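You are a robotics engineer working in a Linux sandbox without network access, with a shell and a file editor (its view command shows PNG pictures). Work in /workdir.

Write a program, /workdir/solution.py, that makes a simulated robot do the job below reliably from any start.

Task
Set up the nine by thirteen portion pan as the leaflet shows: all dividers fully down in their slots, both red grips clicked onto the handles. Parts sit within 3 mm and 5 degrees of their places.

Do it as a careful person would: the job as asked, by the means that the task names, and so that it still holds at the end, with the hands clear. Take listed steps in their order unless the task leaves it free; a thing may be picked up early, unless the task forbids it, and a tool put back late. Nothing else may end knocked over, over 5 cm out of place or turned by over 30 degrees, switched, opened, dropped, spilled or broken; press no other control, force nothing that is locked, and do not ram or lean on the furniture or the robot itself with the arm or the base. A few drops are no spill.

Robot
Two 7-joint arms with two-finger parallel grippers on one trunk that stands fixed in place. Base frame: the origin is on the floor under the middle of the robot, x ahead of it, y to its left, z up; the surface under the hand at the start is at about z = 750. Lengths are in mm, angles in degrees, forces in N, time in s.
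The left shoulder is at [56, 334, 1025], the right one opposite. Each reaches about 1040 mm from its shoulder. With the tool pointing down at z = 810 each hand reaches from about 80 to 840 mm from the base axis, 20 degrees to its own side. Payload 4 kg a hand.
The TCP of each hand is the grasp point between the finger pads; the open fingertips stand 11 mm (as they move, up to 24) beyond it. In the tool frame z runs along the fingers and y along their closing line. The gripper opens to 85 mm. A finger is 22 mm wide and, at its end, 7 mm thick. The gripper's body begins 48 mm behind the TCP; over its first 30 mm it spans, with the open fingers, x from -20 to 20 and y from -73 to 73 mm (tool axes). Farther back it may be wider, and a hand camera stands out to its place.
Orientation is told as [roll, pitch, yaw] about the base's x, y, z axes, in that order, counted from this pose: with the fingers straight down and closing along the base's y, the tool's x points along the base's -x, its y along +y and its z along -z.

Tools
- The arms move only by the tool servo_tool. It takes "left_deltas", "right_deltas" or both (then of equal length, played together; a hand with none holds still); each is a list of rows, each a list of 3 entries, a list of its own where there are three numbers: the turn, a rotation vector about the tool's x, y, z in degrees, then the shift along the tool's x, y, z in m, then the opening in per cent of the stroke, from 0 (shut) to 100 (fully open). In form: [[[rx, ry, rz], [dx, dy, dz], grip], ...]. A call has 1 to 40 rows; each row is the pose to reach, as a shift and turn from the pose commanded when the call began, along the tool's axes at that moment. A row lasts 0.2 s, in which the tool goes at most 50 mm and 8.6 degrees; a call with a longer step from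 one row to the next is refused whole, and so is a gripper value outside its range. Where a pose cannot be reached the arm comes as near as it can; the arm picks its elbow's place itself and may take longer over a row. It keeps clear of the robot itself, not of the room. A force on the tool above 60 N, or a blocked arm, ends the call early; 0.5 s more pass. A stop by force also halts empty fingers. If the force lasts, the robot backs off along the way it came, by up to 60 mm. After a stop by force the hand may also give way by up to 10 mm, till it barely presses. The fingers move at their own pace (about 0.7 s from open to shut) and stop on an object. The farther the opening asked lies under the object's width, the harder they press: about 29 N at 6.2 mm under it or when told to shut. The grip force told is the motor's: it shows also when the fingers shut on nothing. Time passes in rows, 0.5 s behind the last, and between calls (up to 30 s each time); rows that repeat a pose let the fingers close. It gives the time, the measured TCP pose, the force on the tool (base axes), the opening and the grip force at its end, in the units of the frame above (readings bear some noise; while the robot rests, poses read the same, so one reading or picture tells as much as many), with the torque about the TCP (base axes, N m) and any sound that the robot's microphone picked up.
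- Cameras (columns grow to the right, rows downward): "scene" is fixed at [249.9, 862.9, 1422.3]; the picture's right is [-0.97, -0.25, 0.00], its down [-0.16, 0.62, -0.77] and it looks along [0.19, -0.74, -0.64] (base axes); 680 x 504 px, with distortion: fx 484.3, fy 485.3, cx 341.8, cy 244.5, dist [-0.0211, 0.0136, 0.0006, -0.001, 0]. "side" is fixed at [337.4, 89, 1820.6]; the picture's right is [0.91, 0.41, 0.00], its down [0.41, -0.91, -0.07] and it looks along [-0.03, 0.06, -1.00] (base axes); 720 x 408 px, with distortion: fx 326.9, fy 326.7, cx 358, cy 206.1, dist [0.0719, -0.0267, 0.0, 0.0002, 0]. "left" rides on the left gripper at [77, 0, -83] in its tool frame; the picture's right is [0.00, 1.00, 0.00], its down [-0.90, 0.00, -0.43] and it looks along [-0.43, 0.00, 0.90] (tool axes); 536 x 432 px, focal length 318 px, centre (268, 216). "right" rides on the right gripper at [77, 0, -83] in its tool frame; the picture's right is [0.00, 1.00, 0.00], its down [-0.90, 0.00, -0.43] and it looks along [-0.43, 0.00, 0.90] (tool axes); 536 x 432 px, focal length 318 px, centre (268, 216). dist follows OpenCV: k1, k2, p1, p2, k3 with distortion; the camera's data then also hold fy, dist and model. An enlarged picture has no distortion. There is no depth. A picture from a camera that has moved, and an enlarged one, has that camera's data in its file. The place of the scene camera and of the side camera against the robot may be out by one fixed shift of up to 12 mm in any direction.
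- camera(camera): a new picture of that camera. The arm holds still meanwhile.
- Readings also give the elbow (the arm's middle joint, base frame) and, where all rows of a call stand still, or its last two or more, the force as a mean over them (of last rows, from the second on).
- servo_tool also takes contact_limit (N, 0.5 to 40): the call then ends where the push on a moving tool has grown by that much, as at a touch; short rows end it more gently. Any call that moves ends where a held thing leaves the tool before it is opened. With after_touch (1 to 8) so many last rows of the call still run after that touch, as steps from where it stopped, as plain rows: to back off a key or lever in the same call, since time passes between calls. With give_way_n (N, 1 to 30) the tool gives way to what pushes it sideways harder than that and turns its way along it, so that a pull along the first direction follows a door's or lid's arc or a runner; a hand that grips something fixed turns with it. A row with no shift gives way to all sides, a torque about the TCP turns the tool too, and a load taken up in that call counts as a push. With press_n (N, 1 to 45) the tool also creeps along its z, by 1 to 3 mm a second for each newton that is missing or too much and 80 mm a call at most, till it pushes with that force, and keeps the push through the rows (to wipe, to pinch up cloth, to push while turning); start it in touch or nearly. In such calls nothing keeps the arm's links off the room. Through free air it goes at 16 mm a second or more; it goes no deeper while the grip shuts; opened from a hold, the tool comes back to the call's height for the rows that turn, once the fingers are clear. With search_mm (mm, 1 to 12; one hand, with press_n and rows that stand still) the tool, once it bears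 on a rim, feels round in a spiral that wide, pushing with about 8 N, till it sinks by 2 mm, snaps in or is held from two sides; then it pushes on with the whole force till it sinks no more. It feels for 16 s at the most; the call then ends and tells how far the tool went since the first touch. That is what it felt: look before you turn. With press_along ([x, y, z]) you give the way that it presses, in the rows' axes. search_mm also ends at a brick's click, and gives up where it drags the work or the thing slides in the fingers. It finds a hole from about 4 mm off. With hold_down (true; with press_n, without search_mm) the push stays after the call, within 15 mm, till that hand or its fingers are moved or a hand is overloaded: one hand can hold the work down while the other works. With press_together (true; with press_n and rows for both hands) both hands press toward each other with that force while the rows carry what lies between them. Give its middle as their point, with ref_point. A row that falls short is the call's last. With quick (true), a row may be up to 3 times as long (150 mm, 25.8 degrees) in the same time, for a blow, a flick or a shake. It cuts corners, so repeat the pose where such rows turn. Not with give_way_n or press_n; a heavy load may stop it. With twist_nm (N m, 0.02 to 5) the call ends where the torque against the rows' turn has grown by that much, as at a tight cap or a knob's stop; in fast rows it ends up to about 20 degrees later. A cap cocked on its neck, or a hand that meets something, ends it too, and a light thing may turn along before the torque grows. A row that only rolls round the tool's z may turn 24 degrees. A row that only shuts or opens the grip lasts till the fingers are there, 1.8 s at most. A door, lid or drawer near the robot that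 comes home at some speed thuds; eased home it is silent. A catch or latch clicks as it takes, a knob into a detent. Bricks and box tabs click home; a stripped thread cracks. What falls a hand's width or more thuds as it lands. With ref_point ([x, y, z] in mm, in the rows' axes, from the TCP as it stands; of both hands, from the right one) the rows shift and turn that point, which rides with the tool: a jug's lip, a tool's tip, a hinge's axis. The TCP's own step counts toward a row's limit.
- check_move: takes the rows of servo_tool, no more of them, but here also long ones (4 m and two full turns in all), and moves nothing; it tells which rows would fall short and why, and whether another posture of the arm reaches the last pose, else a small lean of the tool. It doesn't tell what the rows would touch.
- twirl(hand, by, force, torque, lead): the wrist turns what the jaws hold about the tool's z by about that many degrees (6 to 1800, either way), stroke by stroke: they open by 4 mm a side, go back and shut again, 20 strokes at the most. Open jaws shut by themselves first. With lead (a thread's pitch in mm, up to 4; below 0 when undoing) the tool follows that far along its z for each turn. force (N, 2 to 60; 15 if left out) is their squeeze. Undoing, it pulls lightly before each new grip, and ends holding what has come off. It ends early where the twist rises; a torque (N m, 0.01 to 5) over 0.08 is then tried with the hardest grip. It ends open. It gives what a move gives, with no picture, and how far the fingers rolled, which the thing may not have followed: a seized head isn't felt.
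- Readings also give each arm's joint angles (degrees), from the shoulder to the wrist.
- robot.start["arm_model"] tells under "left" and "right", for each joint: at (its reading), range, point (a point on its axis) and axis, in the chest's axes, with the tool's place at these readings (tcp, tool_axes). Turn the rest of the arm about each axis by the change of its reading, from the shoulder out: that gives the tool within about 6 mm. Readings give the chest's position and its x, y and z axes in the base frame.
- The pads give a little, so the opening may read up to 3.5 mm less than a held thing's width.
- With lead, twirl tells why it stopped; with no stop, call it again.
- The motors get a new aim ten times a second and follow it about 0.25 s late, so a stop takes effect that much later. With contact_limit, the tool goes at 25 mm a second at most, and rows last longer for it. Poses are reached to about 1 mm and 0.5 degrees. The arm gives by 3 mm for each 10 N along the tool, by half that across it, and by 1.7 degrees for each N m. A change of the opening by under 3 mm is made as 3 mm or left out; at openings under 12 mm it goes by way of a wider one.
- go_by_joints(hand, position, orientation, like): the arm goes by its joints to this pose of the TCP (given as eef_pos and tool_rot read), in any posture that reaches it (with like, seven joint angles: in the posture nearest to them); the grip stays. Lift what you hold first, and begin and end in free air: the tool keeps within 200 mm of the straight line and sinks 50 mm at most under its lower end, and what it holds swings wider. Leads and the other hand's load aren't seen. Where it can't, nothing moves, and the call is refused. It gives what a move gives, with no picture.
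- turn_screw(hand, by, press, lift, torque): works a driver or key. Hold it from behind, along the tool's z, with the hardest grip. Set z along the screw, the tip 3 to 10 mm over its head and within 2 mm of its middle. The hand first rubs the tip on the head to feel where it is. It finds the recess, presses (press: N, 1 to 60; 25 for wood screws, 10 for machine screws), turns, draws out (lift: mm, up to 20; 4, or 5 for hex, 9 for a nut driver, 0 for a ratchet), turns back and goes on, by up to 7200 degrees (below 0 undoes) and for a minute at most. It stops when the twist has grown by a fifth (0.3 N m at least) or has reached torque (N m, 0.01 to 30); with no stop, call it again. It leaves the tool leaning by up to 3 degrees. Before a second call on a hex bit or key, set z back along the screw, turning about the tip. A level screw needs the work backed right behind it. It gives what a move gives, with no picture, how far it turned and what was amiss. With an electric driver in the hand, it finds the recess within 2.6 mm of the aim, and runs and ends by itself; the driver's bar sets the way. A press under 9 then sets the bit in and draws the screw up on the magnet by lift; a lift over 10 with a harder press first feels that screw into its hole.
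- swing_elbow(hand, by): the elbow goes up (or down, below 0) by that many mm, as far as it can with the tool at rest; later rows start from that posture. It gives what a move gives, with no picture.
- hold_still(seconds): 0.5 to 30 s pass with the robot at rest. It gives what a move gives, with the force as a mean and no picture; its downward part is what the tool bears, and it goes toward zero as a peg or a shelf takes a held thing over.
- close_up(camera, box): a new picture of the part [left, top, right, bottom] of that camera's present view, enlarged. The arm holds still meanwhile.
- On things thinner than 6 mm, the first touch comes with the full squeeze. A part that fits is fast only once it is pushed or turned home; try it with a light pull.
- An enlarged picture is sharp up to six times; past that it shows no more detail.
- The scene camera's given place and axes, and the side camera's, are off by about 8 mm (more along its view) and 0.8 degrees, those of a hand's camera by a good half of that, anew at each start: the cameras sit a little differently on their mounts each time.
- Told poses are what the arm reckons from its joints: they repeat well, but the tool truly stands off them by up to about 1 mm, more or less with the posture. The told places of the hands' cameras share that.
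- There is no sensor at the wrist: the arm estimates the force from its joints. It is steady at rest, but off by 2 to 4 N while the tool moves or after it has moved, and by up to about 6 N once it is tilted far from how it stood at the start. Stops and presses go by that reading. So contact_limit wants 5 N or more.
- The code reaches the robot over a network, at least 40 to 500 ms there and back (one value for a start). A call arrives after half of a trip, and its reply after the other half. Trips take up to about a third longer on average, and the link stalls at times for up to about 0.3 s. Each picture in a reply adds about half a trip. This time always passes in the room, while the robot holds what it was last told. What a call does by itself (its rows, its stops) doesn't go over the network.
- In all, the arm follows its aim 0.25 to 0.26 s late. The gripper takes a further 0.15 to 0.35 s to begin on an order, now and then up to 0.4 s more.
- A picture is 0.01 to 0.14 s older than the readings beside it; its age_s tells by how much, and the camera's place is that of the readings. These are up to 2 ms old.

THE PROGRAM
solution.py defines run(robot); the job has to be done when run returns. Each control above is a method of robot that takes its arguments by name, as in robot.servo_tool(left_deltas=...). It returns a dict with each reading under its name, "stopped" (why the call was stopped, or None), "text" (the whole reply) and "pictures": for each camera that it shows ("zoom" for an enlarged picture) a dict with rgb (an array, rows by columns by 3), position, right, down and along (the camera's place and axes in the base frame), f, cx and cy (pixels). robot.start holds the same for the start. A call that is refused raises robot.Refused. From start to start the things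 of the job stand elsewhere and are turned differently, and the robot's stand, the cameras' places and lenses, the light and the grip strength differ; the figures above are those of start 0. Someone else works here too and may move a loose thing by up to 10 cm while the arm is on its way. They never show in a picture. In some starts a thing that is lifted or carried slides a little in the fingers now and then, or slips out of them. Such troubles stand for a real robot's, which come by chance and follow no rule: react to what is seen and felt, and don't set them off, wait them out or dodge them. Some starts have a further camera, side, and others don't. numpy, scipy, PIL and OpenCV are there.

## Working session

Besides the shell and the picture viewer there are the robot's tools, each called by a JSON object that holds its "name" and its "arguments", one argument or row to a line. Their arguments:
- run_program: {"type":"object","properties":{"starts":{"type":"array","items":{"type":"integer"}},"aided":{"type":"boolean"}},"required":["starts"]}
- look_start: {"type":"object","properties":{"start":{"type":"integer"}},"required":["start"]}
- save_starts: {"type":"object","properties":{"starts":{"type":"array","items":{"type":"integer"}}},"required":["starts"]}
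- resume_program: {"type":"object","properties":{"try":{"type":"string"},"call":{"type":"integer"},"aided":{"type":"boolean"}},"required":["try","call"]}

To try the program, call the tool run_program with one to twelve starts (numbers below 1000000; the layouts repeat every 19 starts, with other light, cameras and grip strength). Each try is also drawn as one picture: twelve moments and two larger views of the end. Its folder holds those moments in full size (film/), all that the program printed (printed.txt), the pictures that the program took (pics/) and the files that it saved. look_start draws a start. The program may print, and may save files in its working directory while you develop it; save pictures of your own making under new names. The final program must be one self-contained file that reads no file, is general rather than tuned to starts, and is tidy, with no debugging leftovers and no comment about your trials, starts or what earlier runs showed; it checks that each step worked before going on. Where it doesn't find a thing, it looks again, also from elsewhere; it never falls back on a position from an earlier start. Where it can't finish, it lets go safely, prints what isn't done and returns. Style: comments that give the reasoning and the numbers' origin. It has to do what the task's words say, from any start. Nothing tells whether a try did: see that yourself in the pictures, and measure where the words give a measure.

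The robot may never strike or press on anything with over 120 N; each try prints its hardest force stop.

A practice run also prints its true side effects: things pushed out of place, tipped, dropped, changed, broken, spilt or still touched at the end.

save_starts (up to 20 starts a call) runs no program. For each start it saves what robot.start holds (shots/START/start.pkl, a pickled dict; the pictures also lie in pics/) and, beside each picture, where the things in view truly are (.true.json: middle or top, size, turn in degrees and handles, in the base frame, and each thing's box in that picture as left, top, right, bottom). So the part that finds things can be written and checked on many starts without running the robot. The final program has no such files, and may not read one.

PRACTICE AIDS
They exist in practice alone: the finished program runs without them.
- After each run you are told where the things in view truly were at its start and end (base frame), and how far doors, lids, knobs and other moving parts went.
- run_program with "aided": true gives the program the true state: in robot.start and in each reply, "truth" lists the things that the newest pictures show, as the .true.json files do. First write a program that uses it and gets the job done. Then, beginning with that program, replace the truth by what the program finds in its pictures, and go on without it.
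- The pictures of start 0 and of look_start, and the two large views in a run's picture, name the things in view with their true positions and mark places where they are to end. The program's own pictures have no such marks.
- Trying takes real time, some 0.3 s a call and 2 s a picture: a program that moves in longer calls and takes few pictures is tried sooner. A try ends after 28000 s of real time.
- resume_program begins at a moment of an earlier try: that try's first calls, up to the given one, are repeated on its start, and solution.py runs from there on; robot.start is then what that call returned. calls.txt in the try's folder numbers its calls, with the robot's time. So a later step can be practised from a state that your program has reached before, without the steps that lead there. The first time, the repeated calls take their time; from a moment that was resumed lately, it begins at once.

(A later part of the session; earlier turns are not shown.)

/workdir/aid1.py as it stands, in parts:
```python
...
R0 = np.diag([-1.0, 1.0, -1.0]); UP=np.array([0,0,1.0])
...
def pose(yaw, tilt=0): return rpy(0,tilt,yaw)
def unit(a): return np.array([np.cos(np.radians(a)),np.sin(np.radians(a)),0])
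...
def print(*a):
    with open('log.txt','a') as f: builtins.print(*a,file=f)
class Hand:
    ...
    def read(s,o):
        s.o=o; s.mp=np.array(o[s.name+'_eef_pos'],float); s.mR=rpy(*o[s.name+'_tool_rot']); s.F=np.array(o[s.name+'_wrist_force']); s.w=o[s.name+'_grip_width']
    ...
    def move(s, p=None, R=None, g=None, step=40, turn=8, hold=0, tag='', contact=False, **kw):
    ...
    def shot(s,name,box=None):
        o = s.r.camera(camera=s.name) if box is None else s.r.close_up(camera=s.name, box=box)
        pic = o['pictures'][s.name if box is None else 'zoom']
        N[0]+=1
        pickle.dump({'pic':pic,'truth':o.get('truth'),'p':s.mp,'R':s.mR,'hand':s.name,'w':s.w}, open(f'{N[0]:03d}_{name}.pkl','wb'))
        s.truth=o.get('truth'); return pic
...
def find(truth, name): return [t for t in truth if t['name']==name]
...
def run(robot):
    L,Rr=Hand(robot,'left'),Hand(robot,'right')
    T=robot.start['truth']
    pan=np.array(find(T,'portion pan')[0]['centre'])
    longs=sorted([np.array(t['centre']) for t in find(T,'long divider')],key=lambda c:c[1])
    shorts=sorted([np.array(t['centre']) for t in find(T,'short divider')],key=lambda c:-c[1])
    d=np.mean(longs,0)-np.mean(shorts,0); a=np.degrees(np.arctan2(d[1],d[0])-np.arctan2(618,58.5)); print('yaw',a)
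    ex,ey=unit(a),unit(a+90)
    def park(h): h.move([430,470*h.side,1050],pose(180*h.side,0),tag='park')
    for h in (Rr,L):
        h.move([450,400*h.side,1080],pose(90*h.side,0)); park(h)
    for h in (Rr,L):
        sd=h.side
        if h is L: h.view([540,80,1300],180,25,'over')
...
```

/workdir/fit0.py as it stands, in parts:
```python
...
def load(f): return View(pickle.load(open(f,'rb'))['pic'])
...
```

View /workdir/runs/005_start16/film.png

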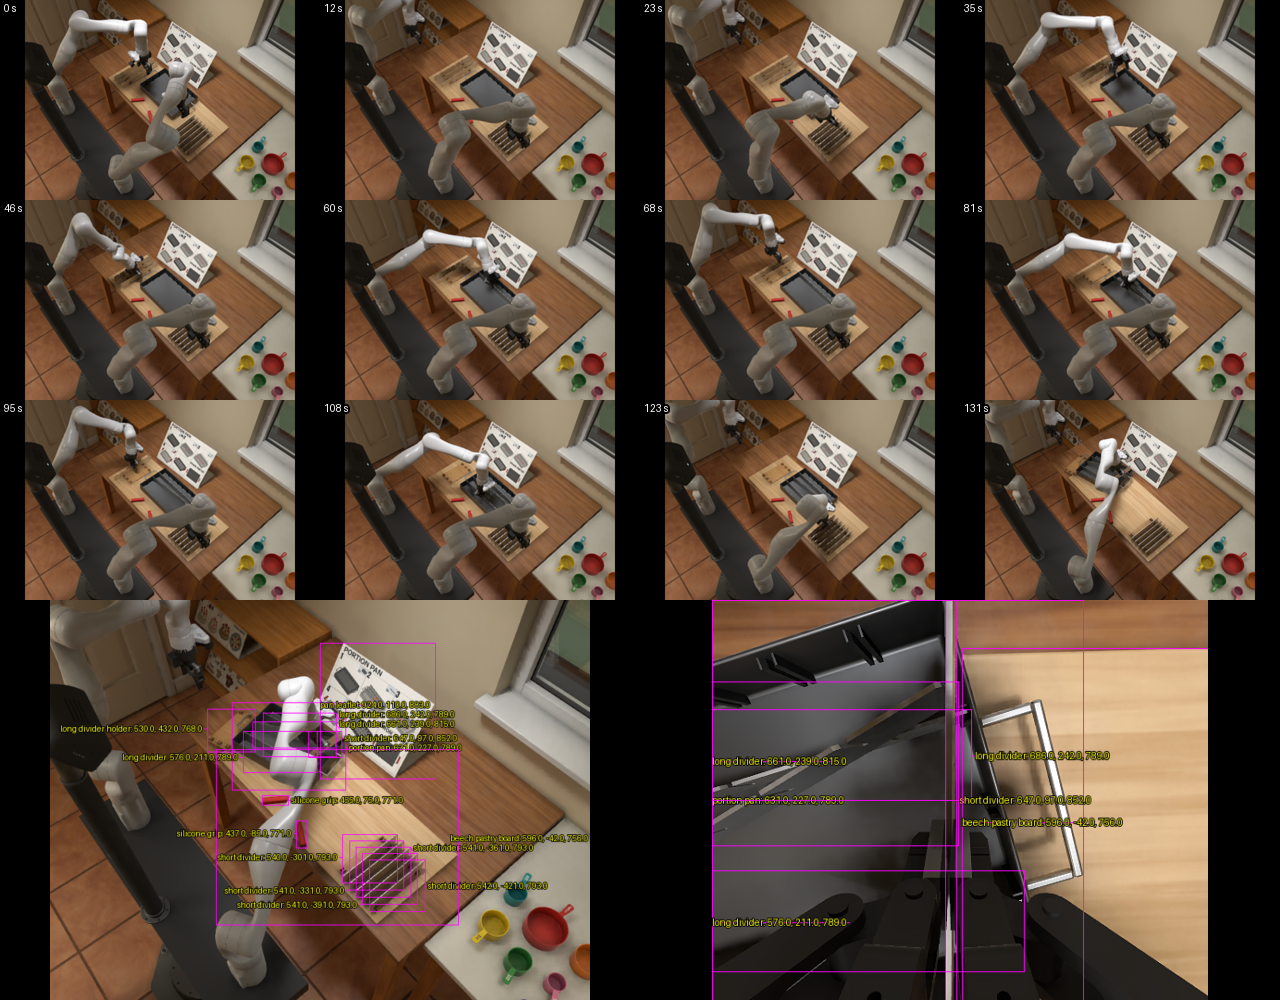

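```bash
cd /workdir; python3 -c "
import pickle
for s in range(19):
    d=pickle.load(open(f'shots/{s}/start.pkl','rb')); print(s,[round(x) for x in d['left_joint angles']],[round(x) for x in d['left_elbow']],[round(x) for x in d['right_joint angles']],[round(x) for x in d['right_elbow']])
"; python3 - <<'EOF'
import pickle,glob,cv2,numpy as np
def sel(run,pats):
    return [f for f in sorted(glob.glob(f'/workdir/runs/{run}/*.pkl')) if any(p in f for p in pats)]
fs=sel('005_start3',['over','rack'])[:3]+sel('005_start3',['_hover'])[::3]+sel('005_start3',['_above'])[::4]+sel('005_start3',['ghover','gabove','gafter','end','grips'])[:5]+sel('005_start3',['end'])
fs=[f for f in fs]
ims=[]
for f in fs:
    im=cv2.resize(pickle.load(open(f,'rb'))['pic']['rgb'][...,::-1],(402,324),interpolation=cv2.INTER_AREA); cv2.putText(im,f.split('/')[-1][:-4],(4,14),0,0.5,(0,255,255),1); ims.append(im)
while len(ims)%5: ims.append(ims[0]*0)
cv2.imwrite('/workdir/v/a.png',np.vstack([np.hstack(ims[i:i+5]) for i in range(0,len(ims),5)]))
EOF
```

```text
0 [-43, 35, -79, 83, 34, 89, 146] [224, 499, 1374] [6, 20, -32, 78, 11, 85, 142] [200, -322, 1422]
1 [7, 19, -31, 80, 10, 83, 143] [197, 321, 1423] [-30, 22, -71, 89, 21, 84, 137] [190, -415, 1416]
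2 [17, 22, -22, 76, 8, 83, 141] [213, 289, 1415] [-30, 27, -62, 85, 24, 82, 148] [219, -431, 1401]
3 [-12, 30, -48, 79, 22, 81, 144] [258, 380, 1392] [-34, 20, -74, 89, 20, 85, 140] [172, -418, 1421]
4 [14, 20, -23, 72, 8, 90, 144] [196, 303, 1422] [124, -27, 79, 93, 26, 92, 135] [171, -476, 1404]
5 [130, -39, 86, 93, 39, 90, 135] [236, 521, 1356] [22, 26, -19, 79, 8, 77, 139] [230, -269, 1405]
6 [10, 23, -31, 82, 12, 78, 139] [221, 309, 1413] [-38, 34, -80, 85, 33, 89, 140] [232, -480, 1379]
7 [-11, 32, -49, 79, 24, 79, 142] [272, 377, 1385] [-44, 34, -79, 94, 34, 81, 140] [220, -496, 1377]
8 [3, 33, -36, 72, 19, 81, 142] [285, 326, 1380] [-47, 21, -86, 90, 21, 88, 141] [150, -443, 1420]
9 [-6, 22, -26, 86, 10, 75, 158] [210, 352, 1417] [-13, 18, -51, 81, 14, 88, 144] [178, -366, 1427]
10 [34, 26, 64, 84, -23, 84, -150] [223, 232, 1400] [9, 35, -32, 68, 18, 82, 141] [297, -300, 1372]
11 [-9, 18, -25, 89, 8, 74, 163] [189, 356, 1425] [-6, 18, -43, 85, 13, 81, 143] [188, -351, 1425]
12 [23, 28, 63, 76, -25, 91, -143] [250, 258, 1393] [19, 22, -19, 76, 7, 84, 142] [207, -286, 1417]
13 [-39, 24, -68, 84, 22, 87, 152] [183, 443, 1411] [0, 31, -36, 74, 18, 81, 144] [274, -335, 1387]
14 [20, 22, 44, 82, -15, 82, -155] [216, 282, 1413] [35, 17, -9, 88, 3, 76, 136] [160, -265, 1428]
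15 [2, 21, -39, 80, 13, 83, 140] [209, 332, 1418] [-19, 31, -55, 85, 26, 77, 142] [260, -408, 1387]
16 [9, 35, -32, 69, 18, 80, 141] [297, 298, 1371] [-45, 30, -81, 84, 30, 91, 145] [199, -482, 1392]
17 [-8, 22, -30, 85, 12, 76, 156] [215, 358, 1415] [-5, 19, -44, 82, 13, 84, 142] [192, -349, 1424]
18 [-32, 21, -55, 84, 17, 84, 157] [177, 413, 1420] [2, 34, -39, 71, 20, 82, 141] [290, -328, 1377]
```

View /workdir/v/a.png

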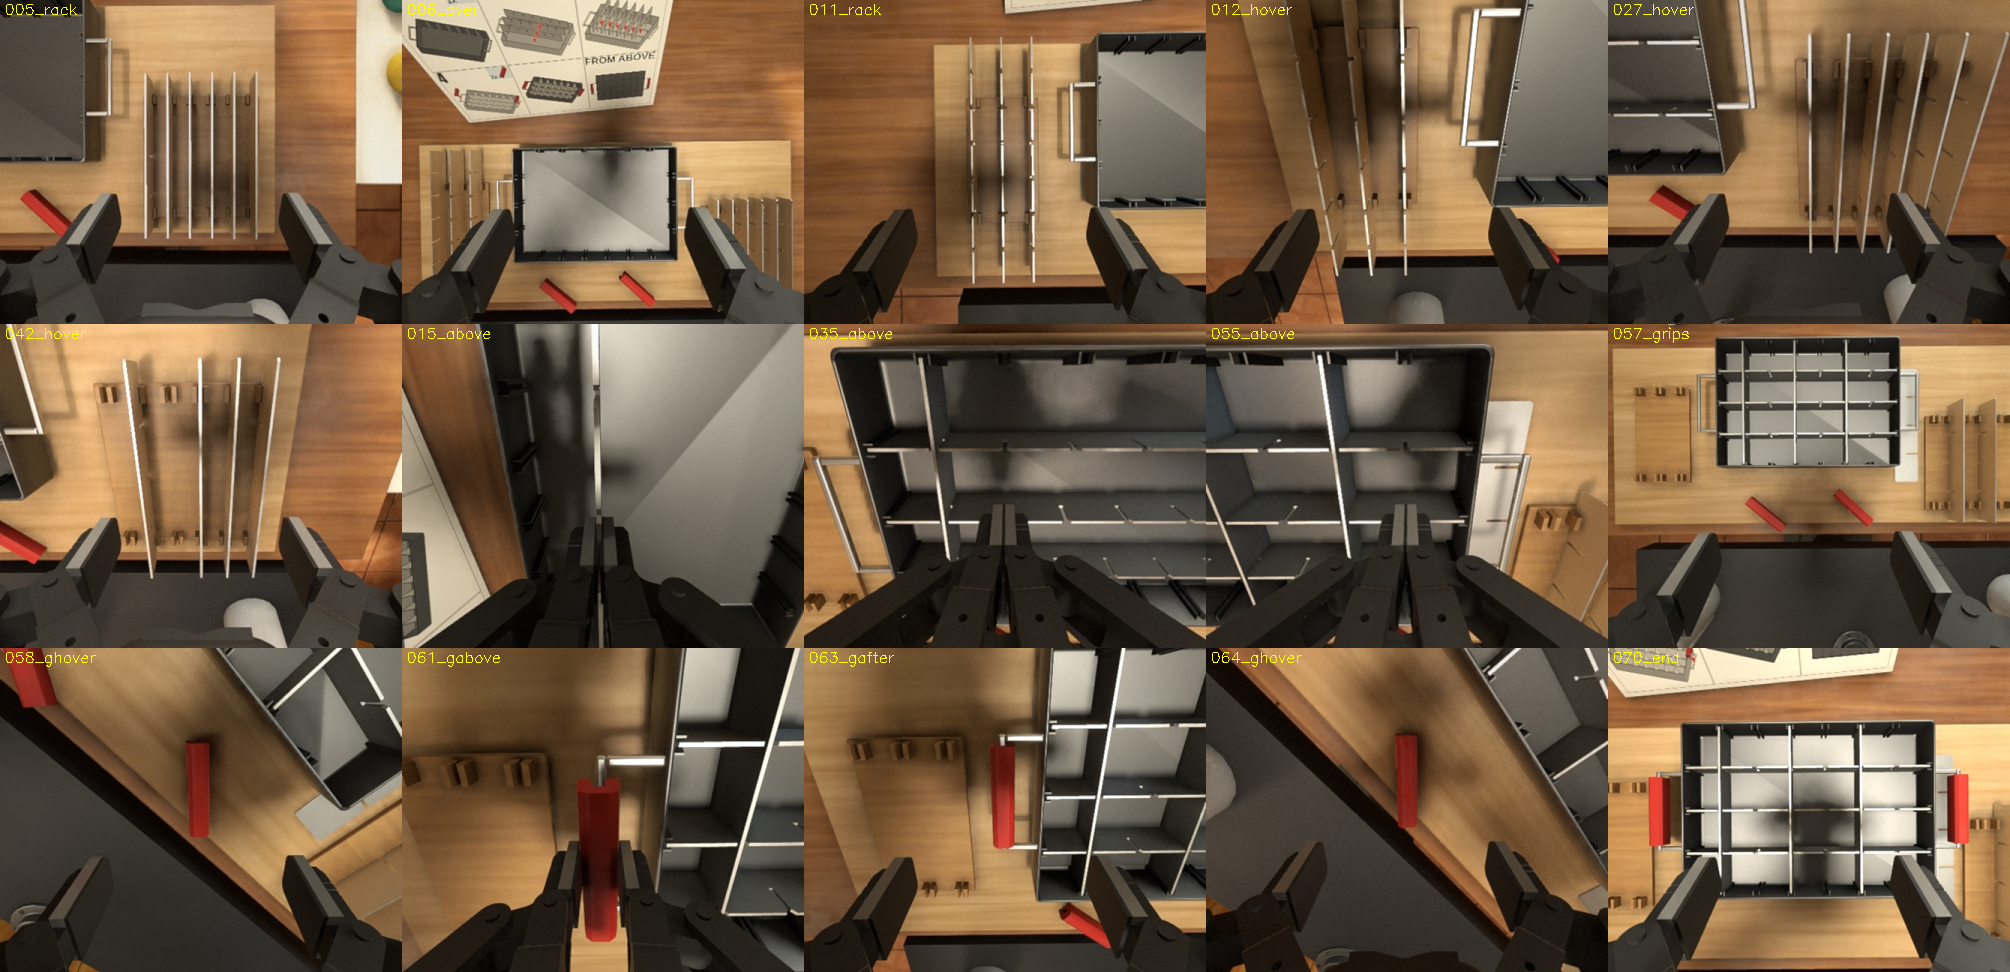

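```bash
cd /workdir; cat > e3.py <<'EOF'
def home(h,p,R,yaw):
    w=np.array(p)-310*R[:,2]-[60,330*h.side,1025]; az=np.degrees(np.arctan2(w[1],w[0]))
    like=[-az*h.side,20,0,90,0,70,180+h.side*(az-yaw)]
    o=h.r.go_by_joints(hand=h.name,position=list(p),orientation=list(Rot.from_matrix(R@R0).as_euler('xyz',degrees=True)),like=like)
    h.read(o); h.p,h.R=np.array(p,float),R; print('home',o['text'].replace('\n','|'))
def run(robot):
    L,Rr=Hand(robot,'left'),Hand(robot,'right')
    T=robot.start['truth']
    pan=np.array(find(T,'portion pan')[0]['centre'])
    shorts=sorted([np.array(t['centre']) for t in find(T,'short divider')],key=lambda c:-c[1])
    home(L,[430,470,1050],pose(180),180); home(Rr,[430,-400,1050],pose(180),-180)
    h=Rr
    print(robot.check_move(right_deltas=[[[0,0,0],[0.6,0,0],100]])['text'])
    o=robot.check_move(right_deltas=[[[0,0,0],[0.1,0,0],100]]); print({k:v for k,v in o.items() if k!='truth'})
    # fingertip reach by opening
    for w in (0,16,30,46,56,66,85):
        h.move([530,-160,800],pose(180),w/.85,hold=4,tag='w%d'%w)
        h.move([530,-160,770 if w<70 else 764],step=1,contact_limit=6,tag='touch',contact=True)
        h.move(h.mp-UP*2,hold=3,tag='push',contact=True)
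        h.move([530,-160,800])
    # small corrections
    for k in range(3):
        P=np.array([480+10*k,-100,900.]); R=pose(181+k)
        h.move(P,R,19,hold=0,tag='aim')
        h.move(hold=2,tag='wait')
        for j in range(2):
            h.p,h.R=h.mp,h.mR; h.move(P,R,hold=2,tag='corr')
    A=np.r_[shorts[0][:2],818]
    h.move(A+UP*60,pose(181),19); h.move(A,step=15); h.move(g=0); h.move(A+UP*100)
    B=np.array([430,100,850.]); h.move(B+UP*70,pose(181)); h.move(B,Rot.from_euler('x',15,degrees=True).as_matrix()@pose(181),step=15); h.move(B-UP*25,step=10); h.move(g=100,hold=5); h.move(B+UP*100,pose(181)); h.shot('flat')
    t=min(find(h.truth,'short divider'),key=lambda t:np.linalg.norm(t['centre']-B)); print(t)
    c=np.array(t['centre']); yaw=t['yaw']%180; yaw=yaw+180 if yaw<90 else yaw
    A=np.r_[c[:2],795]-unit(yaw)*40
    h.move(A+UP*40,pose(yaw),56/.85,hold=2); h.move(A,step=15)
    h.move(A-UP*20,step=1,contact_limit=6,tag='touch',contact=True)
    h.move(hold=2,press_n=5,tag='press'); h.move(g=0,hold=6,press_n=5,tag='shut'); h.shot('pinch')
    h.move(h.p+UP*100,step=15,tag='lift'); h.shot('lifted'); print(min(find(h.truth,'short divider'),key=lambda t:np.linalg.norm(t['centre']-h.mp)))
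    # hand-over: right leans 45 towards +y, left leans 45 towards -y
    M=np.array([450,0,960.]); RA=Rot.from_euler('x',45,degrees=True).as_matrix()@pose(180)
    h.move(M,RA,tag='offer',hold=2); h.shot('offer'); t=min(find(h.truth,'short divider'),key=lambda t:np.linalg.norm(t['centre']-h.mp)); print(t)
    c=np.array(t['centre'])
    RB=Rot.from_euler('x',-45,degrees=True).as_matrix()@pose(180)
    top=c-RB[:,2]*23
    G=top+[-45-40,0,0]-RB[:,2]*2
    L.move(G-RB[:,2]*150,RB,30,tag='pre'); L.shot('B'); L.move(G-RB[:,2]*40,tag='pre2'); L.shot('B2')
    L.move(G,step=10,contact_limit=8,tag='take'); L.move(g=0,tag='shut',contact=True); L.shot('B3')
    o=robot.camera(camera='scene'); cv2.imwrite('scene.png',o['pictures']['scene']['rgb'][...,::-1])
    h.move(g=70,contact=True,tag='let'); h.move(h.p-h.R[:,2]*120,tag='back')
    L.move(L.p+UP*20,pose(180),tag='upright'); L.shot('B4'); print(min(find(L.truth,'short divider'),key=lambda t:np.linalg.norm(t['centre']-L.mp)))
EOF
sed '/^def run/,$d' aid1.py > lib1.py; cat lib1.py e3.py > solution.py
```

```text
(no output)
```

{"name": "run_program", "arguments": {
  "starts": [0],
  "aided": true
}}

```text
start 0: the program ran to its end; ended at 139 s after 76 calls; force stops 0; side effects: none; picture: runs/006_start0/film.png
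truly, at the start (base frame, mm): portion pan middle [448.0, 162.0, 789.0], turned -89.0 degrees; long divider middle [392.0, 495.0, 793.0], turned 1.0 degrees; long divider middle [393.0, 455.0, 793.0], turned 1.0 degrees; long divider middle [393.0, 415.0, 793.0], turned 1.0 degrees; short divider middle [345.0, -89.0, 793.0], turned 1.0 degrees; short divider middle [345.0, -119.0, 793.0], turned 1.0 degrees; short divider middle [346.0, -149.0, 793.0], turned 1.0 degrees; short divider middle [346.0, -179.0, 793.0], turned 1.0 degrees; short divider middle [347.0, -209.0, 793.0], turned 1.0 degrees; short divider middle [347.0, -239.0, 793.0], turned 1.0 degrees; silicone grip middle [260.0, 293.0, 771.0], turned -131.0 degrees; silicone grip middle [250.0, 74.0, 771.0], turned -130.0 degrees; short divider holder middle [346.0, -164.0, 773.0], turned -89.0 degrees; long divider holder middle [393.0, 455.0, 773.0], turned -89.0 degrees; pan leaflet middle [741.0, 198.0, 883.0], turned -99.0 degrees; beech pastry board middle [398.0, 140.0, 756.0], turned -89.0 degrees
truly, at the end (base frame, mm): portion pan middle [448.0, 163.0, 789.0], turned -89.0 degrees; long divider middle [392.0, 495.0, 793.0], turned 1.0 degrees; long divider middle [393.0, 455.0, 793.0], turned 1.0 degrees; long divider middle [393.0, 415.0, 793.0], turned 1.0 degrees; short divider middle [377.0, 35.0, 803.0], turned 7.0 degrees; short divider middle [345.0, -119.0, 793.0], turned 1.0 degrees; short divider middle [346.0, -149.0, 793.0], turned 1.0 degrees; short divider middle [346.0, -179.0, 793.0], turned 1.0 degrees; short divider middle [347.0, -209.0, 793.0], turned 1.0 degrees; short divider middle [347.0, -239.0, 793.0], turned 1.0 degrees; silicone grip middle [260.0, 293.0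, 771.0], turned -131.0 degrees; silicone grip middle [250.0, 74.0, 771.0], turned -130.0 degrees; beech pastry board middle [399.0, 140.0, 756.0], turned -89.0 degrees; short divider holder middle [346.0, -164.0, 773.0], turned -89.0 degrees
```

```bash
cd /workdir/runs; d=$(ls -d 0* | tail -1); echo $d; sed 's/  */ /g; s/stopped in row.*force on the tool changed.*/CL/' $d/log.txt | grep -v "^ *[0-9.]* r \[" | cut -c1-330
```

```text
006_start0
home time_s: 7.2|left_eef_pos: [429.8, 470.0, 1049.8]|left_tool_rot: [-0.1, 0.0, 179.9]|left_wrist_force: [-0.3, -1.8, -0.9]|left_torque: [0.35, -0.18, 0.09]|left_grip_width: 85.2|left_gripper_force: 0.1|left_joint angles: [-25.7, 12.6, -6.1, 91.5, 1.5, 75.9, 19.5]|left_elbow: [140.0, 373.9, 1436.1]|right_eef_pos: [442.8, -123.7
home time_s: 14.6|left_eef_pos: [429.9, 469.8, 1049.8]|left_tool_rot: [-0.1, 0.0, 179.8]|left_wrist_force: [-0.6, -1.8, -0.5]|left_torque: [0.24, -0.26, 0.06]|left_grip_width: 85.2|left_gripper_force: 0.1|left_joint angles: [-25.7, 12.6, -6.1, 91.5, 1.5, 75.9, 19.5]|left_elbow: [140.0, 373.9, 1436.1]|right_eef_pos: [429.6, -399.
right hand would fall short: row 1 (row 1: joint 4, 6 at its end (1 is at the shoulder); short by 319.0 mm and 0.0 degrees; no clear posture reaches the last pose from here)
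{'stopped': None, 'text': 'every row is in reach', 'every row is in reach': '', 'pictures': {}}
 18.4 r w0 [ 530. -160. 800.] e [-0.9 0. -0.3] [0. 0. 0.] F [-0.2 -0.3 -1.4] w 0.0 22.8 q [ 14 43 -9 94 9 44 -27] 
 22.5 r touch RESYNC [ 530. -160. 770.] e [-0.1 -0.2 15.9] [0. 0. 0.] F [ 0.6 -0.4 0.4] w 0.0 19.0 q [ 14 44 -8 94 9 42 -27] CL
 23.9 r push [ 529.9 -160.2 783.9] e [0. 0. 2.] [0. 0. 0.] F [-0.4 -0.9 4. ] w 0.0 18.7 q [ 14 44 -8 94 9 42 -27] 
 26.8 r w16 [ 530. -160. 800.] e [0.1 0. 0.2] [-0. -0.1 0. ] F [ 0.4 -2.6 -0.1] w 16.0 0.1 q [ 14 43 -9 94 8 44 -27] 
 31.1 r touch RESYNC [ 530. -160. 770.] e [ 0.1 0.3 16.5] [0. 0. 0.] F [-0.8 -2.3 0.6] w 16.0 0.1 q [ 15 44 -8 94 9 42 -27] CL
 32.5 r push [ 530.1 -159.7 784.5] e [0. 0. 2.] [-0. -0.1 0. ] F [-1.8 -2.8 3.8] w 16.0 0.1 q [ 15 44 -8 94 9 42 -27] 
 35.4 r w30 [ 530. -160. 800.] e [ 0.2 0.2 -0.3] [-0. -0.1 0. ] F [-0.9 -1.3 -1.1] w 29.9 0.1 q [ 14 43 -8 94 8 44 -27] 
 39.7 r touch RESYNC [ 530. -160. 770.] e [-0.6 0. 15.7] [0. 0. 0.] F [ 0.8 -0.5 -0.2] w 29.9 0.0 q [ 15 44 -8 94 8 42 -27] CL
 41.2 r push [ 529.4 -160. 783.7] e [0.2 0.2 1.9] [-0. -0.1 0. ] F [ 0. -0.8 3. ] w 29.9 0.0 q [ 15 44 -8 94 8 42 -27] 
 44.3 r w46 [ 530. -160. 800.] e [0.1 0.2 0.2] [-0. -0.1 0. ] F [-0.8 0.1 -1.4] w 46.1 0.0 q [ 14 43 -8 94 8 44 -27] 
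 49.1 r touch RESYNC [ 530. -160. 770.] e [ 0.4 -0.3 13.6] [0. 0. 0.] F [ 0.2 -2. -0.8] w 46.1 0.0 q [ 15 44 -8 94 8 42 -27] CL
 50.5 r push [ 530.4 -160.3 781.6] e [0.2 0.1 1.9] [-0. -0.1 0. ] F [-0.6 -2.2 2.3] w 46.1 0.2 q [ 15 44 -8 94 8 42 -27] 
 53.2 r w56 [ 530. -160. 800.] e [0. 0.4 0. ] [-0. -0.1 0. ] F [ 0.8 -3.1 -1.1] w 55.9 0.1 q [ 15 43 -8 94 8 44 -27] 
 58.2 r touch RESYNC [ 530. -160. 770.] e [ 0. 0.4 11.7] [-0. -0.1 0. ] F [-0.6 -2.1 0.6] w 55.9 0.1 q [ 15 44 -8 94 8 42 -27] CL
 59.6 r push [ 530. -159.6 779.7] e [0.3 0.2 2. ] [0. 0. 0.] F [-1.6 -2.3 3.7] w 55.9 0.2 q [ 15 44 -8 94 8 42 -27] 
 62.1 r w66 [ 530. -160. 800.] e [0.1 0.2 0.1] [-0. -0.2 0. ] F [-0.4 -1.1 0.2] w 66.0 0.0 q [ 15 43 -8 94 8 44 -26] 
 67.5 r touch RESYNC [ 530. -160. 770.] e [-0.1 -0.2 9.6] [-0. -0.1 0. ] F [-0.9 -0.3 3.6] w 66.0 0.2 q [ 15 45 -8 95 8 41 -27] CL
 69.0 r push [ 529.9 -160.2 777.6] e [0. 0. 2.] [0. 0. 0.] F [-1.7 -0.5 6.7] w 66.0 0.3 q [ 15 45 -8 95 8 41 -27] 
 71.5 r w85 [ 530. -160. 800.] e [ 0.1 -0.1 -0.3] [0. 0. 0.] F [-1.1 -2. -0.3] w 84.8 0.2 q [ 15 43 -8 94 8 44 -26] 
 78.4 r touch RESYNC [ 530. -160. 764.] e [ 0.3 -0.3 9.1] [0. 0. 0.] F [ 0.3 -3.1 0.4] w 85.2 0.3 q [ 15 45 -8 95 8 40 -26] CL
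 79.8 r push [ 530.3 -160.3 771.1] e [0. 0.1 1.8] [0. 0. 0.] F [-0.4 -3.2 3.2] w 85.2 1.4 q [ 15 45 -7 95 8 40 -26] 
 82.1 r aim [ 480. -100. 900.] e [0.1 0.7 0.1] [-0.1 -0.1 -0.2] F [ 0.2 -0.6 0.3] w 16.3 0.0 q [ 23 32 -9 92 6 56 -33] 
 83.4 r wait [ 480. -100. 900.] e [ 0.4 0.7 -0.3] [-0.1 0.1 -0.2] F [-0.3 -1.1 0.5] w 16.3 0.0 q [ 23 32 -9 92 6 56 -33] 
 84.6 r corr [ 480. -100. 900.] e [-0.3 -0.7 -0.2] [-0.1 -0. 0.3] F [-0.5 -0.6 0.4] w 16.3 0.1 q [ 22 32 -9 92 6 56 -32] 
 85.9 r corr [ 480. -100. 900.] e [ 0.4 0.6 -0.4] [ 0.4 0.2 -0.2] F [-1.4 -2.2 1.6] w 16.3 0.1 q [ 22 32 -9 92 5 56 -32] 
 86.7 r aim [ 490. -100. 900.] e [0.1 0.6 0.6] [ 0.4 0.2 -0.1] F [-0.2 -0.2 -0.2] w 16.3 0.0 q [ 22 33 -10 90 6 57 -31] 
 88.0 r wait [ 490. -100. 900.] e [ 0.4 -0.1 0.7] [ 0.4 0.1 -0.1] F [ 0.3 -0.2 0.3] w 16.3 0.0 q [ 22 33 -10 91 6 57 -31] 
 89.2 r corr [ 490. -100. 900.] e [ 0.4 0.1 -0.5] [-0.1 -0. -0.1] F [-0.2 -0.4 0.4] w 16.3 0.1 q [ 22 33 -9 90 6 57 -31] 
 90.4 r corr [ 490. -100. 900.] e [-0.9 -0.2 -0.2] [-0.1 -0. -0.1] F [ 0.1 0.2 -0.1] w 16.3 0.0 q [ 22 33 -9 91 6 57 -31] 
 91.2 r aim [ 500. -100. 900.] e [-0.8 0.1 0. ] [-0.1 0.1 -0.1] F [-1.2 -2.2 1. ] w 16.3 0.0 q [ 22 34 -10 89 6 58 -30] 
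 92.5 r wait [ 500. -100. 900.] e [-0.9 0.1 0.2] [-0.1 -0. -0.1] F [-1.3 -2.3 0.9] w 16.3 0.0 q [ 22 34 -9 89 6 58 -30] 
 93.7 r corr [ 500. -100. 900.] e [0. 0.5 0.2] [-0.1 -0. -0.1] F [-1.7 -2.7 1.1] w 16.3 0.0 q [ 22 34 -9 89 6 58 -30] 
 94.9 r corr [ 500. -100. 900.] e [ 0.1 -0.6 -0.7] [-0.1 -0. 0.4] F [-0.7 -2.4 0.8] w 16.3 0.1 q [ 21 34 -10 89 6 58 -29] 
 105.1 r RESYNC [430. 100. 825.] e [ 1. 1.6 15.8] [ 0.8 -0.3 -0.2] F [-2.9 -6.7 23.1] w 2.0 23.0 q [ 33 42 -17 91 0 37 -44] 
 109.8 r RESYNC [430. 100. 950.] e [ -1.2 -1.2 -15.8] [-0.4 0.4 0.6] F [-1.4 -3.1 -0.9] w 85.2 0.1 q [ 44 41 -10 68 7 72 -52] 
{'name': 'short divider', 'centre': [425.0, 98.0, 795.0], 'size': [227.0, 2.0, 46.0], 'yaw': 3.0, 'tilt': 91, 'foot_top_z': [766.0, 823.0]}
 116.4 r touch RESYNC [464.9 100.1 775. ] e [ 0.8 -0.5 10.7] [-0.1 -0. 0. ] F [-3. -1.5 1.2] w 55.9 0.1 q [ 42 53 -8 72 8 55 -49] CL
 117.7 r press RESYNC [465.7 99.6 785.7] e [ 0. 0.3 -0.1] [0. 0. 0.] F [-4. -2.4 5.2] w 56.4 0.7 q [ 42 53 -8 72 8 55 -49] 
 120.5 r shut RESYNC [465.7 99.9 785.6] e [0.3 0.9 2.3] [ 0.1 -0.3 0. ] F [-3.1 -2.3 5. ] w 45.6 28.7 q [ 43 53 -8 72 8 55 -49] 
 122.7 r lift RESYNC [466. 100.8 887.9] e [-0.2 -0.6 -5.3] [-0.3 0.1 -0. ] F [-0.7 -1.4 -0.5] w 45.6 28.5 q [ 43 47 -8 67 7 67 -48] 
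{'name': 'short divider', 'centre': [425.0, 98.0, 889.0], 'size': [227.0, 2.0, 46.0], 'yaw': 3.0, 'tilt': 90, 'foot_top_z': [861.0, 918.0]}
 125.2 r offer [450. 0. 960.] e [0.3 0.1 0.1] [ 0.1 0.2 -0.1] F [ 1.6 -2.5 -0.6] w 45.6 29.0 q [-17 35 -48 108 -32 32 4] 
{'name': 'short divider', 'centre': [410.0, -5.0, 965.0], 'size': [227.0, 2.0, 46.0], 'yaw': 10.0, 'tilt': 136, 'foot_top_z': [928.0, 1002.0]}
 128.1 l pre [ 325. 118.7 1088.7] e [-1.9 -0.7 -0.9] [ 0.2 -0. -0.3] F [-1.9 -0.9 0.1] w 25.2 0.0 q [-18 -2 -16 118 -48 74 21] 
 129.7 l pre2 [ 325. 41. 1011.] e [-2.2 0.3 -0.6] [ 0. 0.1 -0.3] F [-0.8 -0.2 0. ] w 25.2 0.2 q [ -8 7 -25 126 -57 50 24] 
 132.2 l take RESYNC [325. 12.7 982.7] e [-2.1 7.3 6.3] [ 0. 0. -0.3] F [-1.6 -1.2 -0.2] w 25.2 0.1 q [ -4 11 -27 128 -62 42 27] CL
 133.4 l shut [322.9 20. 989. ] e [0. 0. 0.] [ 0.1 -0. 0. ] F [-1.7 -1.2 -0.1] w 0.0 21.2 q [ -4 11 -27 128 -62 42 26] 
 135.1 r let [450. 0. 960.] e [ 1.7 -2.4 -2. ] [ 0.3 -0.7 0.9] F [ 0.1 -2.7 2. ] w 59.7 0.1 q [-17 36 -48 108 -31 32 5] ['heard: thud']
 136.4 r back RESYNC [ 450. -84.9 1044.9] e [ 2.2 -3.4 -2.2] [ 0.2 -0.9 0.8] F [ 0.6 -1.7 -1.6] w 59.7 0.1 q [-33 25 -50 103 -32 53 6] 
 138.6 l upright [ 322.9 20. 1009. ] e [1.1 0.3 0. ] [ 0.1 -0.3 0.3] F [ 1. -1.6 -0.6] w 0.0 21.2 q [ 43 16 -8 95 3 69 -52] 
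{'name': 'short divider', 'centre': [377.0, 35.0, 803.0], 'size': [227.0, 2.0, 46.0], 'yaw': 7.0, 'tilt': 88, 'foot_top_z': [766.0, 841.0]}
```

```bash
cd /workdir && ls -la && ls runs && wc -l *.py && cat lib1.py
```

```text
total 84
drwxr-xr-x  7 agent agent 4096 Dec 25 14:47 .
drwxr-xr-x 22 root  root  4096 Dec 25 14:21 ..
-rw-r--r--  1 agent agent 7184 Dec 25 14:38 aid1.py
-rw-r--r--  1 agent agent  854 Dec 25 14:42 anom.py
-rw-r--r--  1 agent agent 2786 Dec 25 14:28 base.py
-rw-r--r--  1 agent agent  848 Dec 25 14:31 cal0.npy
-rw-r--r--  1 agent agent 1234 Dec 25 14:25 e1.py
-rw-r--r--  1 agent agent 2777 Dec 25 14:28 e2.py
-rw-r--r--  1 agent agent 3395 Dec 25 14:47 e3.py
-rw-r--r--  1 agent agent 3001 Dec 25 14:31 fit0.py
-rw-r--r--  1 agent agent 2870 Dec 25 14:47 lib1.py
-rw-r--r--  1 agent agent  576 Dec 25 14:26 mont.py
drwxr-xr-x  2 agent agent 4096 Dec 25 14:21 pics
drwxr-xr-x 14 agent agent 4096 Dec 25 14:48 runs
drwxr-xr-x 21 agent agent 4096 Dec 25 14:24 shots
-rw-r--r--  1 agent agent 6265 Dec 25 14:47 solution.py
drwxr-xr-x  3 agent agent 4096 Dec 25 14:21 start0
-rw-r--r--  1 agent agent 1589 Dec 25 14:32 t1.py
drwxr-xr-x  2 agent agent 4096 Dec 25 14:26 v
002_start0
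003_start0
004_start0
005_start1
005_start12
005_start13
005_start14
005_start16
005_start2
005_start3
005_start8
006_start0
  107 aid1.py
   15 anom.py
   50 base.py
   30 e1.py
   58 e2.py
   49 e3.py
   51 fit0.py
   43 lib1.py
   10 mont.py
   92 solution.py
   33 t1.py
  538 total
import numpy as np, cv2, pickle
from scipy.spatial.transform import Rotation as Rot
R0 = np.diag([-1.0, 1.0, -1.0]); UP=np.array([0,0,1.0])
CAM_P = np.array([77.0, 0, -83.0])
def rpy(r, p, y): return Rot.from_euler('xyz', [r, p, y], degrees=True).as_matrix() @ R0
def pose(yaw, tilt=0): return rpy(0,tilt,yaw)
def unit(a): return np.array([np.cos(np.radians(a)),np.sin(np.radians(a)),0])
N=[0]
import builtins
def print(*a):
    with open('log.txt','a') as f: builtins.print(*a,file=f)
class Hand:
    def __init__(s, robot, name):
        s.r=robot; s.name=name; s.side=1 if name=='left' else -1
        s.read(robot.start); s.p=s.mp; s.R=s.mR; s.g=100
    def read(s,o):
        s.o=o; s.mp=np.array(o[s.name+'_eef_pos'],float); s.mR=rpy(*o[s.name+'_tool_rot']); s.F=np.array(o[s.name+'_wrist_force']); s.w=o[s.name+'_grip_width']
    def span(s,p,R): return np.linalg.norm(p-310*R[:,2]-[60,330*s.side,1025])
    def move(s, p=None, R=None, g=None, step=40, turn=8, hold=0, tag='', contact=False, **kw):
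        p = s.p if p is None else np.array(p, float); R = s.R if R is None else R; g = s.g if g is None else g
        dp = s.R.T @ (p - s.p); rv = Rot.from_matrix(s.R.T @ R).as_rotvec(degrees=True)
        n = int(max(1, np.ceil(np.linalg.norm(dp)/step), np.ceil(np.linalg.norm(rv)/turn)))
        rows = [[list(rv*k/n), list(dp*k/n/1000), g] for k in range(1, n+1)]; rows += [rows[-1]]*hold
        o = s.r.servo_tool(**{s.name+'_deltas': rows}, **kw); s.read(o); s.g=g
        e=s.mp-p; er=Rot.from_matrix(s.mR@R.T).as_rotvec(degrees=True)
        s.p,s.R=p,R
        if o['stopped'] or kw.get('press_n') or (not contact and (np.linalg.norm(e)>3 or np.linalg.norm(er)>1.2)): s.p,s.R=s.mp,s.mR; tag+=' RESYNC'
        extra=[l for l in o['text'].split('\n') if not l.startswith(('left','right','chest','time_s'))]
        print(f"{o['time_s']:6.1f} {s.name[0]} {tag:10s}", np.round(p,1), 'e',np.round(e,1),np.round(er,1),'F',s.F,'w',s.w,o[s.name+'_gripper_force'],'q',np.round(o[s.name+'_joint angles']).astype(int), o['stopped'] or '', extra or '')
        return o
    def shot(s,name,box=None):
        o = s.r.camera(camera=s.name) if box is None else s.r.close_up(camera=s.name, box=box)
        pic = o['pictures'][s.name if box is None else 'zoom']
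        N[0]+=1
        pickle.dump({'pic':pic,'truth':o.get('truth'),'p':s.mp,'R':s.mR,'hand':s.name,'w':s.w}, open(f'{N[0]:03d}_{name}.pkl','wb'))
        s.truth=o.get('truth'); return pic
    def view(s,cam,yaw,tilt,name):
        R=pose(yaw,tilt); s.move(np.array(cam,float)-R@CAM_P,R,100,hold=1,tag=name); return s.shot(name)
def find(truth, name): return [t for t in truth if t['name']==name]
def tell(h,name,P):
    c=find(h.truth,name)
    if c:
        t=min(c,key=lambda t:np.linalg.norm(t['centre']-P)); print('      truth',name,'off',np.round(t['centre']-P,1),'yaw',t['yaw'],'tilt',t['tilt'])
```

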